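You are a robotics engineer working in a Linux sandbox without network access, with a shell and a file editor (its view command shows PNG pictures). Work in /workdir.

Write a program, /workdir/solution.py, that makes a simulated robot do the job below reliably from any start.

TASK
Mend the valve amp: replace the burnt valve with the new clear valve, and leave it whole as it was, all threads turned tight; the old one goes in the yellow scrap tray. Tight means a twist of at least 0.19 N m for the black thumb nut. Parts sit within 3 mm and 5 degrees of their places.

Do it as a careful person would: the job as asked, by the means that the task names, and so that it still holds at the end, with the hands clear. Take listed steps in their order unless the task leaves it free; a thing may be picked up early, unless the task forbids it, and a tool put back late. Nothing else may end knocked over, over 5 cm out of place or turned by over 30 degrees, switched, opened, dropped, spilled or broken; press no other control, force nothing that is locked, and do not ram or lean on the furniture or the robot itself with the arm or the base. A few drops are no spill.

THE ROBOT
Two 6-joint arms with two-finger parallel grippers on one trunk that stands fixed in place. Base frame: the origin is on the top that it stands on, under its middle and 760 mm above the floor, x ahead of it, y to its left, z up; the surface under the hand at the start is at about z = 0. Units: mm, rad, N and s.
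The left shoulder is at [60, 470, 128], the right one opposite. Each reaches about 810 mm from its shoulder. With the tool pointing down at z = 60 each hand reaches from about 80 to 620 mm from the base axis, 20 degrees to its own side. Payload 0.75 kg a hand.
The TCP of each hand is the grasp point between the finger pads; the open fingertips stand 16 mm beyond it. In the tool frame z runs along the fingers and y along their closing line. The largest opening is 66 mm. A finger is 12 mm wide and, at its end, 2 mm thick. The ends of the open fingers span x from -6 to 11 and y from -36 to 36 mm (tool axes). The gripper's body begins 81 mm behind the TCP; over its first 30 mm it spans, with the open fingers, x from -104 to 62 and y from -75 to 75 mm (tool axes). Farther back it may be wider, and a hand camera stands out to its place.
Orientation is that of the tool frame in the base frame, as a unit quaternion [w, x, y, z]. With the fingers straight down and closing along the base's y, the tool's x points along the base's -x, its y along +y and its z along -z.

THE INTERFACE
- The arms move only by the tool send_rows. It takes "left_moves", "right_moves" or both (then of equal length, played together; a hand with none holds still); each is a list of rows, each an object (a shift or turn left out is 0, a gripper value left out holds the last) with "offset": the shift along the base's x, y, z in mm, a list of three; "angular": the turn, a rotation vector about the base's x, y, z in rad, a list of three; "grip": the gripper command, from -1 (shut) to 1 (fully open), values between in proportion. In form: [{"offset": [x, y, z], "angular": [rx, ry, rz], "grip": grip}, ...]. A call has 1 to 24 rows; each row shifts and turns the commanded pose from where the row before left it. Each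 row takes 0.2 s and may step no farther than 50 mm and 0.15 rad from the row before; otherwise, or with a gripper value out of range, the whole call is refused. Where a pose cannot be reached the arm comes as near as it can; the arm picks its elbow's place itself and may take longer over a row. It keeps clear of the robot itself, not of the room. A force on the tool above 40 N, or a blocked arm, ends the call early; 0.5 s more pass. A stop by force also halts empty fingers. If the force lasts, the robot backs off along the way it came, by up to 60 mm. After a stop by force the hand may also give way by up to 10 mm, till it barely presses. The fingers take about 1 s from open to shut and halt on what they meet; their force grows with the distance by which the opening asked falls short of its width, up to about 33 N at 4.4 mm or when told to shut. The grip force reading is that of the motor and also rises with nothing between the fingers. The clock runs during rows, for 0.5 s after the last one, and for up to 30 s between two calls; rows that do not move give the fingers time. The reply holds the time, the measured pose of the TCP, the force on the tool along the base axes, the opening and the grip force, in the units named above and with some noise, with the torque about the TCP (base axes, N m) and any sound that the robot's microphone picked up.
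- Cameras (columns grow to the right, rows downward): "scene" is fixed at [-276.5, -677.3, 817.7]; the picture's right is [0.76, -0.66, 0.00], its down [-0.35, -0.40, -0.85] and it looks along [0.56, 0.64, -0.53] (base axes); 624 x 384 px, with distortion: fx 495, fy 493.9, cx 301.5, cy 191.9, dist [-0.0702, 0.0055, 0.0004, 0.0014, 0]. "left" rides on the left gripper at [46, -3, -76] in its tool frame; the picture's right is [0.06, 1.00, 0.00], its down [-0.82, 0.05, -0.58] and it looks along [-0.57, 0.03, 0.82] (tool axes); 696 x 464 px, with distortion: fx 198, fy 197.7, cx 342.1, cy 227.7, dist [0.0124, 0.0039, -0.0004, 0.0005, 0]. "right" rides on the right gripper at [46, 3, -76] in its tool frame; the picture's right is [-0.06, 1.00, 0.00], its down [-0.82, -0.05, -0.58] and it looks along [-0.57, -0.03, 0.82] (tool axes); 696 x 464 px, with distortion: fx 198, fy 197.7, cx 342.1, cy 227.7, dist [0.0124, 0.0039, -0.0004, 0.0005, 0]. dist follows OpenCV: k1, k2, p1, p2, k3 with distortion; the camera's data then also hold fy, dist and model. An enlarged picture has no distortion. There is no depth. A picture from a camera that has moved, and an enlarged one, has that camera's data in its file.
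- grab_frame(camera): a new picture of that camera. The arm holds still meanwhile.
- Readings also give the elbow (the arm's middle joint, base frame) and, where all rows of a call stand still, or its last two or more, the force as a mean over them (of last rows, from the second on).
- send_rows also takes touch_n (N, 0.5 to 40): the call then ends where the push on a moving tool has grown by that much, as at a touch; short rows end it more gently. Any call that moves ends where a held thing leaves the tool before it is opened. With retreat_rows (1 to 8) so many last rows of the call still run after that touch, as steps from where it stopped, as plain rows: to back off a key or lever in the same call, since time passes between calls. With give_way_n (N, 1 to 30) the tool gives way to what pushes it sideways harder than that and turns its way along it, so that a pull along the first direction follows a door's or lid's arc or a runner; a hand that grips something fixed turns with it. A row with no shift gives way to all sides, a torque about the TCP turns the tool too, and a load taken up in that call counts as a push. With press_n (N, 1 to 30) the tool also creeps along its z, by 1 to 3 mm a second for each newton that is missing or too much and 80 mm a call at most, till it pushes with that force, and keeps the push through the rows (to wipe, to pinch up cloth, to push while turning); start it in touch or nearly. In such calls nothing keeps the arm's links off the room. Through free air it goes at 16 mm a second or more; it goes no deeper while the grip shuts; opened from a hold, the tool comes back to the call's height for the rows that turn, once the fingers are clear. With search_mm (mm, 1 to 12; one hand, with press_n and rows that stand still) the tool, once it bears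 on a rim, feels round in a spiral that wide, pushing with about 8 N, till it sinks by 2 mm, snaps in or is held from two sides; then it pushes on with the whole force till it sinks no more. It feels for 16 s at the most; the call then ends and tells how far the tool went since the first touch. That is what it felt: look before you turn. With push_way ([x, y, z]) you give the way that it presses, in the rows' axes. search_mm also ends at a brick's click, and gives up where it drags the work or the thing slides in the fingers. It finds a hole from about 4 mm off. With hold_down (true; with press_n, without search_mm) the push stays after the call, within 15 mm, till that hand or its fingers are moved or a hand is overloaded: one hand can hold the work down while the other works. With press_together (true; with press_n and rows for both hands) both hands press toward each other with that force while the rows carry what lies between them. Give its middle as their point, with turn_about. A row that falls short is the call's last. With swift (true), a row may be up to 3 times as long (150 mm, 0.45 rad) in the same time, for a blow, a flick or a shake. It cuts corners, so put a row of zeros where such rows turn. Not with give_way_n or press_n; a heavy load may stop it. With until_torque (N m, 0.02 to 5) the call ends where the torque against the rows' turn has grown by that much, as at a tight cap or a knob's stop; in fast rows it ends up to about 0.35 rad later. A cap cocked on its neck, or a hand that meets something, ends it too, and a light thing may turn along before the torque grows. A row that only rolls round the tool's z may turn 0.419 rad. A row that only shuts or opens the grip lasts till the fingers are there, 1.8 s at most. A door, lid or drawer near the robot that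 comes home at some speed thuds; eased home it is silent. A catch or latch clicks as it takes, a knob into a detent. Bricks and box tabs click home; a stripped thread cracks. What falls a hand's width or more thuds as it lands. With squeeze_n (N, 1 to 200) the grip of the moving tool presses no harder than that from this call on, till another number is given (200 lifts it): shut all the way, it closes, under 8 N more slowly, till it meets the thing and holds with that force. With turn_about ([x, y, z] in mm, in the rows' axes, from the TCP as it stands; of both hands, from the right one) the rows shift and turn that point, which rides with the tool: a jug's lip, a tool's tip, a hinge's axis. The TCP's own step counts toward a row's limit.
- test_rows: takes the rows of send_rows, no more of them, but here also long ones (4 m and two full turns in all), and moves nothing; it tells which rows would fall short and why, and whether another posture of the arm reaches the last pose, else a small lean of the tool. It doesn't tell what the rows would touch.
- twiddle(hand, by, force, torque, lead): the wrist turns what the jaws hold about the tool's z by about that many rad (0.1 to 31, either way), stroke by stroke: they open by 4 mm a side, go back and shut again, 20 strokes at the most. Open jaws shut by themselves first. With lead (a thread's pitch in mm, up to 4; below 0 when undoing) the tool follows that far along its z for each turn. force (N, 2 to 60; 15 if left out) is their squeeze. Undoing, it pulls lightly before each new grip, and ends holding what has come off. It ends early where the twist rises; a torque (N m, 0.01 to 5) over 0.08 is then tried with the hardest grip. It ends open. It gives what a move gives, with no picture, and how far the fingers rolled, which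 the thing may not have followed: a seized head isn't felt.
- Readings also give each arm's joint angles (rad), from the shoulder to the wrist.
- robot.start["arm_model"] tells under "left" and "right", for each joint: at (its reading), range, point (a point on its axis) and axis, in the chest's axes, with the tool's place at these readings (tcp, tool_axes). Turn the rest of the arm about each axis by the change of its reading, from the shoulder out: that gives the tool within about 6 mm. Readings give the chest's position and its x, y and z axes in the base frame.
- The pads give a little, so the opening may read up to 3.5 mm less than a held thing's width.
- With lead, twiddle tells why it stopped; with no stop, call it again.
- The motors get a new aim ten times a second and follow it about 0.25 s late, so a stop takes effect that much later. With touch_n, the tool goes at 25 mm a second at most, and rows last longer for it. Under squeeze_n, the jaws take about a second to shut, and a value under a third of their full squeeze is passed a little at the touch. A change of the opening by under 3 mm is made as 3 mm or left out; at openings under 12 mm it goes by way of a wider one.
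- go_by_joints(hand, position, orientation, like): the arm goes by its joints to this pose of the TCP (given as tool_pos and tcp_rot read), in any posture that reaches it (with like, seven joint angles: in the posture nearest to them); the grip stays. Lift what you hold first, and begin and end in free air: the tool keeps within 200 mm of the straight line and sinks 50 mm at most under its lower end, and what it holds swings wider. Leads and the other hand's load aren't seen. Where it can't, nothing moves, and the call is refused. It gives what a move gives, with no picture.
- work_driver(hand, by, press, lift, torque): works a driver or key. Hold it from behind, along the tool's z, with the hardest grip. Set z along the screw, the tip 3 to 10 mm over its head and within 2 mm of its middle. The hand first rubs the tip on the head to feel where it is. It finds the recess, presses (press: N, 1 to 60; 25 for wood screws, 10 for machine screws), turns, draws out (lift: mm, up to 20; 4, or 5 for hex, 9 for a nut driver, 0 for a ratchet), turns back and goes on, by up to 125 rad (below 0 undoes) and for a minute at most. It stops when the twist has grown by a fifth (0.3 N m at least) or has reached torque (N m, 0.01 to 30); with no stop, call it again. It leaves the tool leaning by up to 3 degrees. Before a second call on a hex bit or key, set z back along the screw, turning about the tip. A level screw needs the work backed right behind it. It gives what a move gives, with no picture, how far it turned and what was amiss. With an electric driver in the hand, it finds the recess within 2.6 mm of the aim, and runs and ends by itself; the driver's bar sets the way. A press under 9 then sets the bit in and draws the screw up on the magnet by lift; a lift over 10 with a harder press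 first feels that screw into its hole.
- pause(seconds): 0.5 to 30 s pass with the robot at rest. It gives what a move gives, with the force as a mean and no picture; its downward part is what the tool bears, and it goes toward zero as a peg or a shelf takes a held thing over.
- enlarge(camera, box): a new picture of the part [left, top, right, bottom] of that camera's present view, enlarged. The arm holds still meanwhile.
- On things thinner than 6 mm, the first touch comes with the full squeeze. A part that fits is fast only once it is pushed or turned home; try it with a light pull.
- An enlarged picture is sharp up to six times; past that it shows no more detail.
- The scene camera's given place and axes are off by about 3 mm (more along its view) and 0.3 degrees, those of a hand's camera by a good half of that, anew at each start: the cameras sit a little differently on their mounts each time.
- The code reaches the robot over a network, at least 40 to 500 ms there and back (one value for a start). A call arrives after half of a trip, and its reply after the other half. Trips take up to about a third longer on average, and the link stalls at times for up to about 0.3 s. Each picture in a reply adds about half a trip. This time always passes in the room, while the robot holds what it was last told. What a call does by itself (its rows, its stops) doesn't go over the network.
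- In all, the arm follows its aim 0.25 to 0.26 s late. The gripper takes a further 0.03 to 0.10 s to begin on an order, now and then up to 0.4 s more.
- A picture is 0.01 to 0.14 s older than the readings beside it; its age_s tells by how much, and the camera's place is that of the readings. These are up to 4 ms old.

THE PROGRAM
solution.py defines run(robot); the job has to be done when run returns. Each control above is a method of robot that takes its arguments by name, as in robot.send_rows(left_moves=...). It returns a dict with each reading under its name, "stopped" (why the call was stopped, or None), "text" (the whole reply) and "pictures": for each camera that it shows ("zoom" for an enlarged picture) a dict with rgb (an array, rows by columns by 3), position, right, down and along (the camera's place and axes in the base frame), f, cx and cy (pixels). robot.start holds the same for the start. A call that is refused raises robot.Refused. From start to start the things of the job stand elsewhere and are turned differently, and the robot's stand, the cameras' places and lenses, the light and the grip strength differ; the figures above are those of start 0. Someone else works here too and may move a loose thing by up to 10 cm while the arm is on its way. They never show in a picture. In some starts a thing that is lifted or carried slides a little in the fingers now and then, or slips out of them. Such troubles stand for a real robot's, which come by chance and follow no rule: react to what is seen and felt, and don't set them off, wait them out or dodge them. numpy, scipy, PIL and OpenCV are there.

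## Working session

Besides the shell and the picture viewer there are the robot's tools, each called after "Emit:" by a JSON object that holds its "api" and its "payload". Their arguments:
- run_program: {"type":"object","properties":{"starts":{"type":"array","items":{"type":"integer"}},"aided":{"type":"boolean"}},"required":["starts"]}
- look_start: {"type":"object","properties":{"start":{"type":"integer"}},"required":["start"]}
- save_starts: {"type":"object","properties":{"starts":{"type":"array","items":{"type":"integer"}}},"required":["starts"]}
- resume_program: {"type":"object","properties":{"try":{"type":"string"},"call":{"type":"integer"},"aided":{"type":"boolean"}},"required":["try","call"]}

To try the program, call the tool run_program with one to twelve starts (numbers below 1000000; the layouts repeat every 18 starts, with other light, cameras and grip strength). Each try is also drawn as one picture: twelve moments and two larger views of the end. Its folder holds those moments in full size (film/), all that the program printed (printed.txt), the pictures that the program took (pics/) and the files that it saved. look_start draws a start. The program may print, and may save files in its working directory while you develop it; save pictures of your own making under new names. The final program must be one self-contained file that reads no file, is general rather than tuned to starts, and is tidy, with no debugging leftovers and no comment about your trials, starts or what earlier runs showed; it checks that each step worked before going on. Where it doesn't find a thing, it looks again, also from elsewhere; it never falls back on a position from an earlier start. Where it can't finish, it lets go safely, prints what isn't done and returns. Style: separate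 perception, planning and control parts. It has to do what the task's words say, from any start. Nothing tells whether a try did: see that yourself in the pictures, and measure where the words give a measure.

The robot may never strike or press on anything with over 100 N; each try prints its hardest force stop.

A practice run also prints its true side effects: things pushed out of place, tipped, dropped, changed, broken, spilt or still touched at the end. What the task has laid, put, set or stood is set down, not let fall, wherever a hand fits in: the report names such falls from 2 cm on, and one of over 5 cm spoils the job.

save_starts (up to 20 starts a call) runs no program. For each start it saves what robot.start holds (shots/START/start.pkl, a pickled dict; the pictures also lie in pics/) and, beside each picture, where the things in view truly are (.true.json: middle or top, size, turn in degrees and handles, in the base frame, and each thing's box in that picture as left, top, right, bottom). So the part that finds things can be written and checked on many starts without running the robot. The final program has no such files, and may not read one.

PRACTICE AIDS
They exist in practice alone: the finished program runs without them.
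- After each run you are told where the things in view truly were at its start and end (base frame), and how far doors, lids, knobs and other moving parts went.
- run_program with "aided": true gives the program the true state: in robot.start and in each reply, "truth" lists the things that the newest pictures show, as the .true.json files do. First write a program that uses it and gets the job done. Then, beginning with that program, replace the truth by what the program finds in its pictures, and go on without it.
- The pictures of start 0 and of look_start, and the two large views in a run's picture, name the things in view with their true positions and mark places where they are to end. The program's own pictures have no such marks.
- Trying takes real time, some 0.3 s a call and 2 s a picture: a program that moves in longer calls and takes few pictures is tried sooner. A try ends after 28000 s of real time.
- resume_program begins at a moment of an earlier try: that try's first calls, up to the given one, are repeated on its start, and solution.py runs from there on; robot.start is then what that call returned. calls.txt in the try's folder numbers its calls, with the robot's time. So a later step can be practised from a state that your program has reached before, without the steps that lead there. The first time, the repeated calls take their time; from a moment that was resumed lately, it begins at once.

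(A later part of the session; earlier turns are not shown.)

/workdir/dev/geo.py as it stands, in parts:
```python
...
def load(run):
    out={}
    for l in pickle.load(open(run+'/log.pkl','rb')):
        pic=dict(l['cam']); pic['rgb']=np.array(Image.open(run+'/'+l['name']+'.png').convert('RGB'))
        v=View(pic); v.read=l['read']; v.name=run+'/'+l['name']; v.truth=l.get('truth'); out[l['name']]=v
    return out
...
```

```bash
cd /workdir; cat dev/fit0.py; cat dev/t3.py; cat dev/e4.py
```

```text
from geo import *
from scipy.ndimage import gaussian_filter1d
def bright(c): return c.sum(-1)+45.0
CUES=dict(
 blue=lambda c:(c[...,2]-c[...,0])/bright(c)*3,
 red=lambda c:(c[...,0]-(c[...,1]+c[...,2])/2*1.0)/bright(c)*3,
 dark=lambda c:-np.log(bright(c)),
 light=lambda c:np.log(bright(c)),
 warm=lambda c:(c[...,0]-c[...,2])/bright(c)*3)
def find_edges(v,uv,n,cue,reach):
    s=np.arange(-reach-4,reach+4.01,.5); t=np.column_stack([-n[:,1],n[:,0]])
    prof=sum(v.sample(uv[:,None]+s[None,:,None]*n[:,None]+k*t[:,None]) for k in(-1,0,1))/3
    dc=gaussian_filter1d(prof,1.5,axis=1,order=1)*2
    if cue=='any': g=np.linalg.norm(dc,axis=2)/gaussian_filter1d(bright(prof),3,axis=1)*1.7
    else: g=-gaussian_filter1d(CUES[cue](prof),2,axis=1,order=1)*2
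    k=np.argmax((g*np.exp(-.5*(s/(1.2*reach))**2))[:,8:-8],1)+8; i=np.arange(len(k))
    way=prof[i,k+4]-prof[i,k-4]; h=np.einsum('nsc,nc->ns',dc,way)
    near=k[:,None]+np.arange(-3,4); k2=near[i,np.argmax(h[i[:,None],near],1)]
    a,b,c=h[i,k2-1],h[i,k2],h[i,k2+1]
    off=np.clip(.5*(a-c)/np.minimum(a-2*b+c,-1e-6),-1,1)
    return s[k2]+.5*off, g[i,k]
def seg(a,b,out,n):
    a=np.array(a,float); b=np.array(b,float); t=(np.arange(n)+.5)/n
    return a+(b-a)*t[:,None], np.tile((b-a)/np.linalg.norm(b-a),(n,1)), np.tile(np.array(out,float),(n,1))
def rect(x,y,z,hx,hy,nx,ny,tr=0.):
    S=[seg((x-hx,y-hy+tr,z),(x-hx,y+hy-tr,z),(-1,0,0),ny),seg((x+hx,y-hy+tr,z),(x+hx,y+hy-tr,z),(1,0,0),ny),seg((x-hx+tr,y-hy,z),(x+hx-tr,y-hy,z),(0,-1,0),nx),seg((x-hx+tr,y+hy,z),(x+hx-tr,y+hy,z),(0,1,0),nx)]
    return [np.concatenate(k) for k in zip(*S)]
def circ(x,y,z,r,n):
    a=np.arange(n)*2*np.pi/n; o=np.column_stack([np.cos(a),np.sin(a),0*a])
    return [np.array([x,y,z])+r*o,np.column_stack([-o[:,1],o[:,0],0*a]),o]
def cat(L): return [np.concatenate(k) for k in zip(*L)]
def boxhit(o,P,lo,hi):
    d=P-o; d=np.where(abs(d)<1e-9,1e-9,d); a=(np.array(lo)-o)/d; b=(np.array(hi)-o)/d
    t0=np.minimum(a,b).max(1); t1=np.maximum(a,b).min(1)
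    return (t0<t1)&(t0<1-1.5/np.linalg.norm(d,axis=1))&(t1>0)
def fingermask(v,P,op=66):
    C=(P-v.pose[:3,3])@v.pose[:3,:3]; u=C[:,0]/C[:,2]*198+342; w=C[:,1]/C[:,2]*198+228
    du=u-345; dv=w-183-.065*du; du=du+.065*dv
    return (dv>-8+.08*(abs(du)-op))&(abs(du)>op*1.03-8+np.maximum(dv,0)*(op/66*.37))|(C[:,2]<10)
def normals(v,P,T,O):
    uv=v.project(P); t=v.project(P+.1*T)-uv; t/=np.linalg.norm(t,axis=1)[:,None]+1e-12
    n=np.column_stack([-t[:,1],t[:,0]]); n*=np.sign(np.sum(n*(v.project(P+.1*O)-uv),1))[:,None]
    return uv,n
PAR=dict(mhx=96.5,mhy=296.5,mz=11.,sp=9.,sw=2.,sl=16.,ghx=24.,ghy=106.,cz=58.,cx=265.,chx=70.,chy=115.,nr=12.2,nz=164.,st=2.5,stz=164.,bx=220.,by=-35.,bh=25.,bz=25.)
def model(p):
    F={}
    F['mat']=rect(265,150,p['mz'],p['mhx'],p['mhy'],40,120,3)+['blue',0]
    F['chassis']=rect(p['cx'],150,p['cz'],p['chx'],p['chy'],28,46,5)+['red',0]
    F['guard']=rect(240,150,152,p['ghx'],p['ghy'],14,50,2)+['any',1]
    F['stripes']=cat([rect(240,150+(i-7)*p['sp'],152,p['sl'],p['sw'],6,1,1.5) for i in range(15)])+['dark',2]
    F['nut']=cat([circ(240,y,p['nz'],p['nr'],40) for y in(58,242)])+['dark',1]
    F['stud']=cat([circ(240,y,p['stz'],p['st'],12) for y in(58,242)])+['light',2]
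    F['block']=rect(p['bx'],p['by'],p['bz'],p['bh'],p['bh'],10,10,2)+['warm',1]
    return F
OCC=[((195,35,11),(335,265,56)),((215,43,140),(265,257,151)),((228,46,152),(252,70,162)),((228,230,152),(252,254,162)),((274,173,56),(330,237,130)),((274,63,56),(330,127,130)),((204,-51,25),(236,-19,93)),((259,-137,11),(359,-27,33)),((178,50,20),(195,250,48))]
def visible(v,name,P,T,O):
    o=v.pose[:3,3]; ok=~fingermask(v,P,v.read['left_opening'])
    for lo,hi in OCC: ok&=~boxhit(o,P,lo,hi)
    if name in('chassis','nut','block','guard'): ok&=np.sum((o-P)*O,1)<(0 if name!='guard' else 1e9)
    uv=v.project(P); h,w=v.rgb.shape[:2]
    return ok&(uv[:,0]>4)&(uv[:,0]<w-5)&(uv[:,1]>4)&(uv[:,1]<h-5)
def match(v,F,reach,level):
    M=[]
    for name,(P,T,O,cue,lv) in F.items():
        if lv>level: continue
        idx=np.flatnonzero(visible(v,name,P,T,O))
        if len(idx)==0: continue
        uv,n=normals(v,P[idx],T[idx],O[idx]); d,g=find_edges(v,uv,n,cue,reach)
        k=g>.05
        M.append((name,idx[k],uv[k]+d[k,None]*n[k],n[k]))
    return M
def resid(v,F,M,pose): return np.concatenate([np.sum((v.project(F[nm][0][i],pose)-q)*n,1) for nm,i,q,n in M])
SC=np.array([1,1,1,.01,.01,.01])
def track(v,F):
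    z=v.f[0]/198
    for reach,level in((28*z,0),(14*z,0),(8*z,1),(4*z,1),(2.5,2),(2,2)):
        M=match(v,F,round(reach),level); T0=v.pose
        r=least_squares(lambda d:np.r_[resid(v,F,M,nudge(T0,d*SC)),d*.2],np.zeros(6),loss='cauchy',f_scale=max(.4,reach/8))
        v.pose=nudge(T0,r.x*SC)
    return M
def draw(v,F,M,fn,k=2):
    im=cv2.resize(v.rgb,None,fx=k,fy=k,interpolation=cv2.INTER_CUBIC)
    for nm,i,q,n in M:
        uv=v.project(F[nm][0][i]); e=np.sum((uv-q)*n,1)
        for a,b in zip(uv,e): cv2.circle(im,tuple(np.round((a+.5)*k-.5).astype(int).tolist()),1,(0,255,0) if abs(b)<.7 else (255,0,255),-1)
    Image.fromarray(im).save(fn)
def tool_err(v):
    E=v.pose@inv(v.given); p=np.array(v.read['left_tool_pos'])
    return apply(E,p)-p,np.degrees(rotvec(E[:3,:3]))
if __name__=='__main__':
    views=[]
    for r in('006_start2','006_start3','006_start4'):
        V=load('../runs/'+r); views+=[V[k%i] for i in range(8) for k in('v%02d','z%02d')]
    V=load('../runs/004_start0'); views+=[V[k] for k in('A','Az','B','C','D','E','F')]
    p=dict(PAR); keys=[k for k in p if k not in('nz','ghy')]
    for v in views: track(v,model(p))
    from scipy.sparse import lil_matrix
    for it in range(4):
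        F=model(p); Ms=[match(v,F,3 if it<2 else 2,2) for v in views]
        # schur-free dense GN
        nk=len(keys); A=np.zeros((nk+6*len(views),)*2); b=np.zeros(len(A))
        Fs=[model({**p,k:p[k]+.01}) for k in keys]
        for j,(v,M) in enumerate(zip(views,Ms)):
            r=resid(v,F,M,v.pose); J=[(resid(v,G,M,v.pose)-r)/.01 for G in Fs]+[(resid(v,F,M,nudge(v.pose,e*SC*.01))-r)/.01 for e in np.eye(6)]
            J=np.array(J).T; w=1/(1+(r/.5)**2); ix=np.r_[np.arange(nk),nk+6*j+np.arange(6)]
            A[np.ix_(ix,ix)]+=J.T@(J*w[:,None]); b[ix]-=J.T@(w*r)
        x=np.linalg.solve(A+np.eye(len(A))*.01,b)
        for k,d in zip(keys,x): p[k]+=d
        for j,v in enumerate(views): v.pose=nudge(v.pose,x[nk+6*j:nk+6*j+6]*SC)
        print({k:round(float(a),2) for k,a in p.items()})
    F=model(p)
    for v in views:
        M=match(v,F,2,2); r=resid(v,F,M,v.pose); print(v.name[8:],len(r),'%.2f %.2f'%(np.median(abs(r)),np.mean(abs(r)<.7)),*tool_err(v),np.array(v.read['left_joint angles']))
        draw(v,F,M,'../v/o_'+v.name[8:].replace('/','_')+'.png')
from fit0 import *
class Kin:
    def __init__(s,start,side):
        m=start['arm_model'][side]; s.use=[i for i,a in enumerate(m['axis']) if np.linalg.norm(a)>.5]
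        C=frame(np.array(start['chest axes']).T,start['chest position'])
        s.at=np.array(m['at'])[s.use]; s.pt=apply(C,np.array(m['point'])[s.use]); s.ax=np.array(m['axis'])[s.use]@C[:3,:3].T
        s.ax/=np.linalg.norm(s.ax,axis=1)[:,None]
        s.T0=C@frame(Rotation.from_matrix(np.array(m['tool_axes']).T).as_matrix(),m['tcp'])
    def fk(s,q):
        T=np.eye(4); ax=[];pt=[]
        for a,p,d in zip(s.ax,s.pt,q-s.at):
            ax.append(T[:3,:3]@a); pt.append(apply(T,p)); R=rot(a*d); T=T@frame(R,p-R@p)
        T=T@s.T0; ax=np.array(ax); pt=np.array(pt)
        return T,np.vstack([np.cross(ax,T[:3,3]-pt).T,ax.T])
if __name__=='__main__':
  PAR.update(mhx=95.65,mhy=295.35,mz=10.7,cz=59,nr=12,st=2.1,bh=24.4,bz=24.2)
  F=model(PAR)
  for st in(2,3,4):
    K=Kin(pickle.load(open(f'../shots/{st}/start.pkl','rb')),'left'); V=load(f'../runs/006_start{st}')
    A=[];b=[]
    for i in range(13):
        v=V['v%02d'%i]; q=np.array(v.read['left_joint angles'])[K.use]; T,J=K.fk(q); R=q2R(v.read['left_tcp_rot'])
        M=track(v,F); dp,dr=tool_err(v)
        print(i,'fk-read',T[:3,3]-v.read['left_tool_pos'],np.degrees(rotvec(T[:3,:3]@R.T)),'err',dp,dr,len(resid(v,F,M,v.pose)))
        W=np.array([1,1,1,200,200,200.])[:,None]
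        if i<13: A.append(W*np.hstack([J,np.vstack([R,np.zeros((3,3))]),np.vstack([np.eye(3),np.zeros((3,3))])])); b.append(W[:,0]*np.r_[dp,np.radians(dr)])
    A=np.vstack(A); b=np.concatenate(b); pr=np.diag([.3/.03]*6+[.3/2]*3+[.3/3]*3)
    x=np.linalg.lstsq(np.vstack([A,pr]),np.r_[b,np.zeros(12)],rcond=None)[0]
    print(np.degrees(x[:6]),x[6:]); print((b-A@x).reshape(-1,6)/[1,1,1,3.5,3.5,3.5])
def frame(R=None,p=(0,0,0)):
    T=np.eye(4); T[:3,3]=p
    if R is not None: T[:3,:3]=R
    return T
def apply(T,P): return np.asarray(P,float)@T[:3,:3].T+T[:3,3]
class Kin:
    def __init__(s,start,side):
        m=start['arm_model'][side]; s.use=[i for i,a in enumerate(m['axis']) if np.linalg.norm(a)>.5]
        C=frame(np.array(start['chest axes']).T,start['chest position'])
        s.at=np.array(m['at'])[s.use]; s.pt=apply(C,np.array(m['point'])[s.use]); s.ax=np.array(m['axis'])[s.use]@C[:3,:3].T
        s.ax/=np.linalg.norm(s.ax,axis=1)[:,None]
        s.T0=C@frame(Rot.from_matrix(np.array(m['tool_axes']).T).as_matrix(),m['tcp'])
    def fk(s,q):
        T=np.eye(4); ax=[];pt=[]
        for a,p,d in zip(s.ax,s.pt,q-s.at):
            ax.append(T[:3,:3]@a); pt.append(apply(T,p)); R=ex(a*d); T=T@frame(R,p-R@p)
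        T=T@s.T0; ax=np.array(ax); pt=np.array(pt)
        return T,np.vstack([np.cross(ax,T[:3,3]-pt).T,ax.T])
def run(robot):
    L=Arm(robot,'left'); K=Kin(robot.start,'left'); rng=np.random.default_rng(0)
    def jac(): return K.fk(L.q[K.use])[1]
    def lag(): return np.linalg.solve(jac(),np.r_[L.cp-L.p,rv(L.cR@L.R.T)])
    def tau(): return (jac()*np.array([.001]*3+[1]*3)[:,None]).T@np.r_[L.f,L.tq]
    def jrows(path):
        J=jac(); d=np.diff(np.vstack([np.zeros(6),path]),axis=0)@J.T
        L.rows([{'offset':x[:3].tolist(),'angular':x[3:].tolist()} for x in d])
        assert np.linalg.norm(L.cp-L.p)<22 and not L.r['stopped']
    for P in ([240,58,215],):
        L.go(P,down(-60))
        a=np.array([.009,.011,-.008,.005,.006,.009])
        for name in('d1','d2','run','plain'):
            E=[]
            for t in range(5):
                tp=np.array(P)+rng.uniform(-2,2,3); tR=down(-60); row=[]
                for it in range(3):
                    dq=np.linalg.solve(jac(),np.r_[tp-L.p,rv(tR@L.R.T)])
                    if name=='d1': path=[dq+a*1.3*(1-k/9)*(-1)**k for k in range(10)]
                    if name=='d2': path=[dq+a*(1-k/14)*(-1)**(k//2) for k in range(15)]
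                    if name=='run': path=[dq-a*2.6,dq-a*2.6]+[dq-a*2.6*(1-k/4) for k in range(1,5)]
                    if name=='plain': path=[dq,dq]
                    jrows(path); row.append(np.r_[L.p-tp,np.degrees(rv(L.R@tR.T))])
                E.append(row)
            E=np.array(E); print(name,'rms by iteration'); print(np.sqrt((E[1:]**2).mean(0)))
```

View /workdir/start0/pics/000_scene.png

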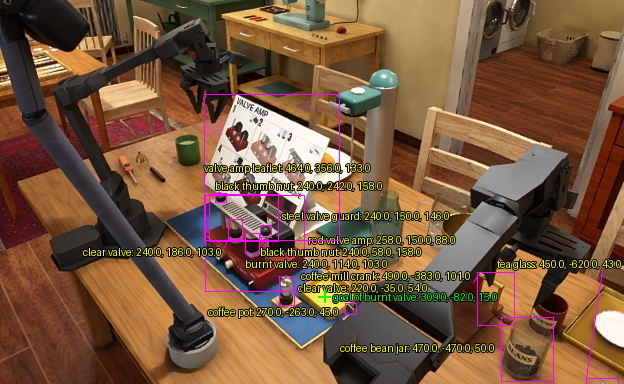

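```bash
cd /workdir; cat dev/mont.py; ls runs/004_start0; python dev/mont.py v/m.png 2 runs/004_start0/{A,B,Bz,D,E,Ez}.png; python -c "
import json
for t in json.load(open('shots/0/pics/000_scene.true.json'))[:14] if isinstance(json.load(open('shots/0/pics/000_scene.true.json')),list) else [json.load(open('shots/0/pics/000_scene.true.json'))]: print(t)
" | cut -c1-1500
```

```text
import sys
from PIL import Image, ImageDraw
out=sys.argv[1]; cols=int(sys.argv[2]); fs=sys.argv[3:]
ims=[Image.open(f).convert('RGB') for f in fs]
w=max(i.width for i in ims); h=max(i.height for i in ims)
W=Image.new('RGB',(w*cols,h*((len(ims)+cols-1)//cols)))
for k,i in enumerate(ims):
    ImageDraw.Draw(i).text((3,3),fs[k].split('/')[-1],fill=(0,255,0))
    W.paste(i,((k%cols)*w,(k//cols)*h))
W.save(out)
A.png
Az.png
B.png
Bz.png
C.png
D.png
E.png
Ez.png
F.png
Fz.png
calls.txt
film
film.png
log.pkl
pics
printed.txt
solution.py
{'time_s': 0.0, 'things': [{'name': 'red valve amp', 'centre': [258.0, 150.0, 88.0], 'size': [230.0, 154.0, 153.0], 'yaw': -90.0, 'tilt': 0, 'foot_top_z': [11.0, 164.0], 'box': [205, 195, 304, 291]}, {'name': 'steel valve guard', 'centre': [240.0, 150.0, 146.0], 'size': [212.0, 48.0, 13.0], 'yaw': -90.0, 'tilt': 0, 'foot_top_z': [139.0, 152.0], 'box': [209, 194, 278, 241]}, {'name': 'clear valve', 'centre': [240.0, 186.0, 103.0], 'size': [32.0, 32.0, 79.0], 'yaw': -90.0, 'tilt': 0, 'foot_top_z': [63.0, 142.0], 'box': [228, 219, 242, 238]}, {'name': 'clear valve', 'centre': [220.0, -35.0, 54.0], 'size': [32.0, 32.0, 79.0], 'yaw': -90.0, 'tilt': 0, 'foot_top_z': [14.0, 93.0], 'box': [279, 276, 294, 305]}, {'name': 'black thumb nut', 'centre': [240.0, 242.0, 158.0], 'size': [25.0, 25.0, 12.0], 'yaw': -90.0, 'tilt': 0, 'foot_top_z': [152.0, 164.0], 'box': [215, 193, 226, 202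]}, {'name': 'black thumb nut', 'centre': [240.0, 58.0, 158.0], 'size': [25.0, 25.0, 12.0], 'yaw': -90.0, 'tilt': 0, 'foot_top_z': [152.0, 164.0], 'box': [260, 225, 271, 237]}, {'name': 'burnt valve', 'centre': [240.0, 114.0, 103.0], 'size': [32.0, 32.0, 79.0], 'yaw': -90.0, 'tilt': 0, 'foot_top_z': [63.0, 142.0], 'box': [245, 233, 259, 253]}, {'name': 'amp scrap', 'top': [309.0, -82.0, 15.0], 'size': [104.0, 94.0], 'yaw': -90.0}, {'name': 'music box lid', 'centre': [268.0, -630.0, 80.0], 'handles': [[208.0, -630.0, 80.0]], 'moves': 'turns', 'axis': [0.0, 1.0, 0.0], 'pivot': [322.0, -630.0, 78.0], 'now': -0.0,
```

View /workdir/v/m.png

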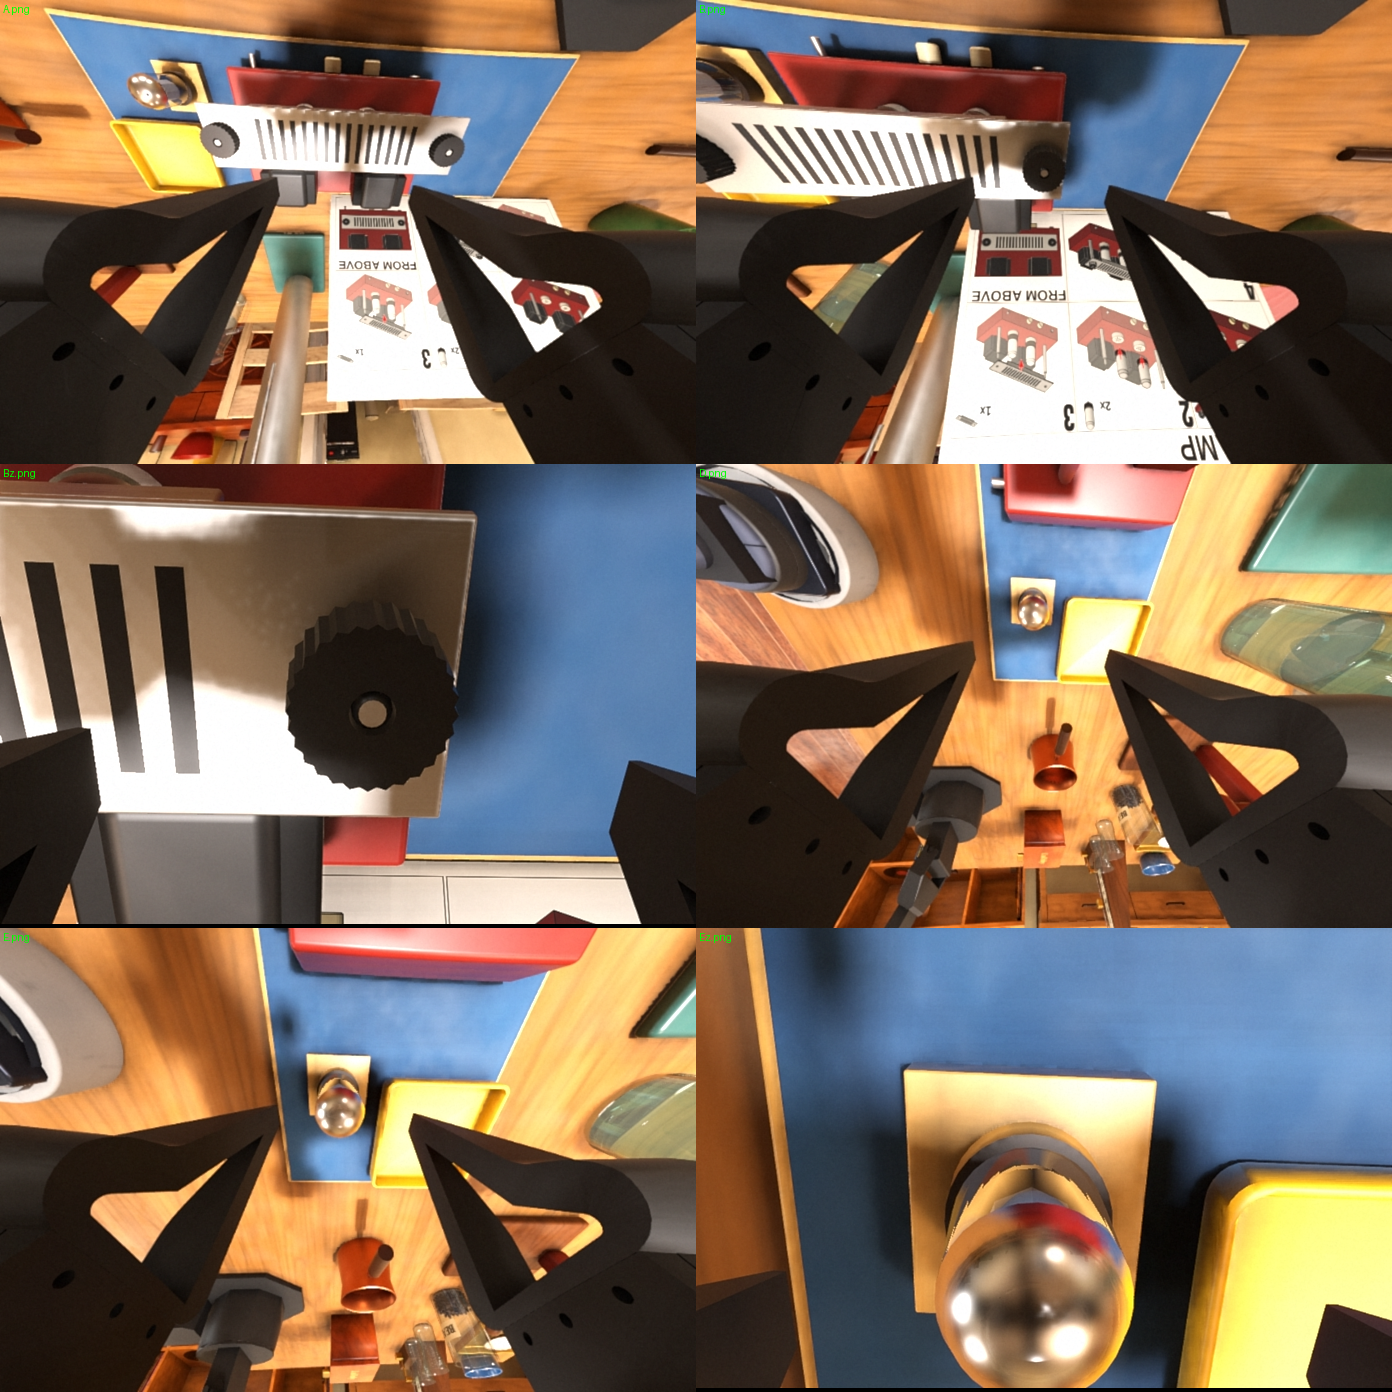

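```bash
cd /workdir; df -h . | tail -1; python - <<'E'
import pickle,numpy as np
s=pickle.load(open('shots/0/start.pkl','rb'))
print([k for k in s]); m=s['arm_model']['left']
for k,v in m.items(): print(k,v)
print({k:v for k,v in s['pictures']['left'].items() if k!='rgb'})
E
ls runs/004_start0/pics | head -8; cat runs/004_start0/calls.txt | head -8; cat runs/004_start0/pics/*1_left.json | head -30; python dev/mont.py v/m.png 2 runs/004_start0/{C,Az,F,Fz}.png
```

```text
/dev/vda        252G  1.8G   80G   3% /
['stopped', 'text', 't', 'left_tool_pos', 'left_tcp_rot', 'left_wrist_force', 'left_torque', 'left_opening', 'left_grip_force', 'left_joint angles', 'left_elbow', 'right_tool_pos', 'right_tcp_rot', 'right_wrist_force', 'right_torque', 'right_opening', 'right_grip_force', 'right_joint angles', 'right_elbow', 'chest position', 'chest axes', 'pictures', 'arm_model']
at [0.61715, -0.24749, 0.00017, 1.41284, -0.00035, 1.99683, 0.6168]
range [[-3.05433, 3.05433], [-1.81514, 1.22173], [0.0, 0.0], [0.03491, 3.10669], [-3.05433, 3.05433], [-1.8326, 2.19911], [-3.05433, 3.05433]]
point [[60.0, 470.0, -48.0], [60.0, 470.0, 0.0], [60.0, 470.0, 0.0], [47.1, 479.1, 305.5], [197.0, 372.8, 384.4], [271.9, 319.6, 423.9], [270.2, 320.8, 319.1]]
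axis [[0.0, 0.0, -1.0], [0.5788, 0.8155, 0.0], [0.0, 0.0, 0.0], [0.5788, 0.8155, 0.0], [-0.7493, 0.5318, -0.3946], [0.5787, 0.8155, 0.0003], [0.0165, -0.012, 0.9998]]
slides [False, False, False, False, False, False, False]
tcp [268.7, 322.0, 224.2]
tool_axes [[-0.9999, -0.0006, 0.0157], [-0.0004, 0.9999, 0.012], [-0.0157, 0.012, -0.9998]]
{'position': array([222.3, 318.3, 429.3]), 'right': array([-0.0603,  0.9981,  0.0119]), 'down': array([0.8254, 0.0432, 0.563 ]), 'along': array([ 0.5613,  0.0438, -0.8264]), 'f': 198.0, 'cx': 342.1, 'cy': 227.7, 'fy': 197.7, 'dist': array([ 0.0124,  0.0039, -0.0004,  0.0005,  0.    ]), 'model': 'radial', 'age_s': 0.036}
000_left.json
000_left.png
000_right.json
000_right.png
000_scene.json
000_scene.png
003_left.json
003_left.png
1 1.1 s send_rows
2 3.4 s send_rows
3 3.7 s grab_frame
4 4.3 s enlarge
5 6.4 s send_rows
6 6.7 s grab_frame
7 7.3 s enlarge
8 11.2 s send_rowscat: 'runs/004_start0/pics/*1_left.json': No such file or directory
```

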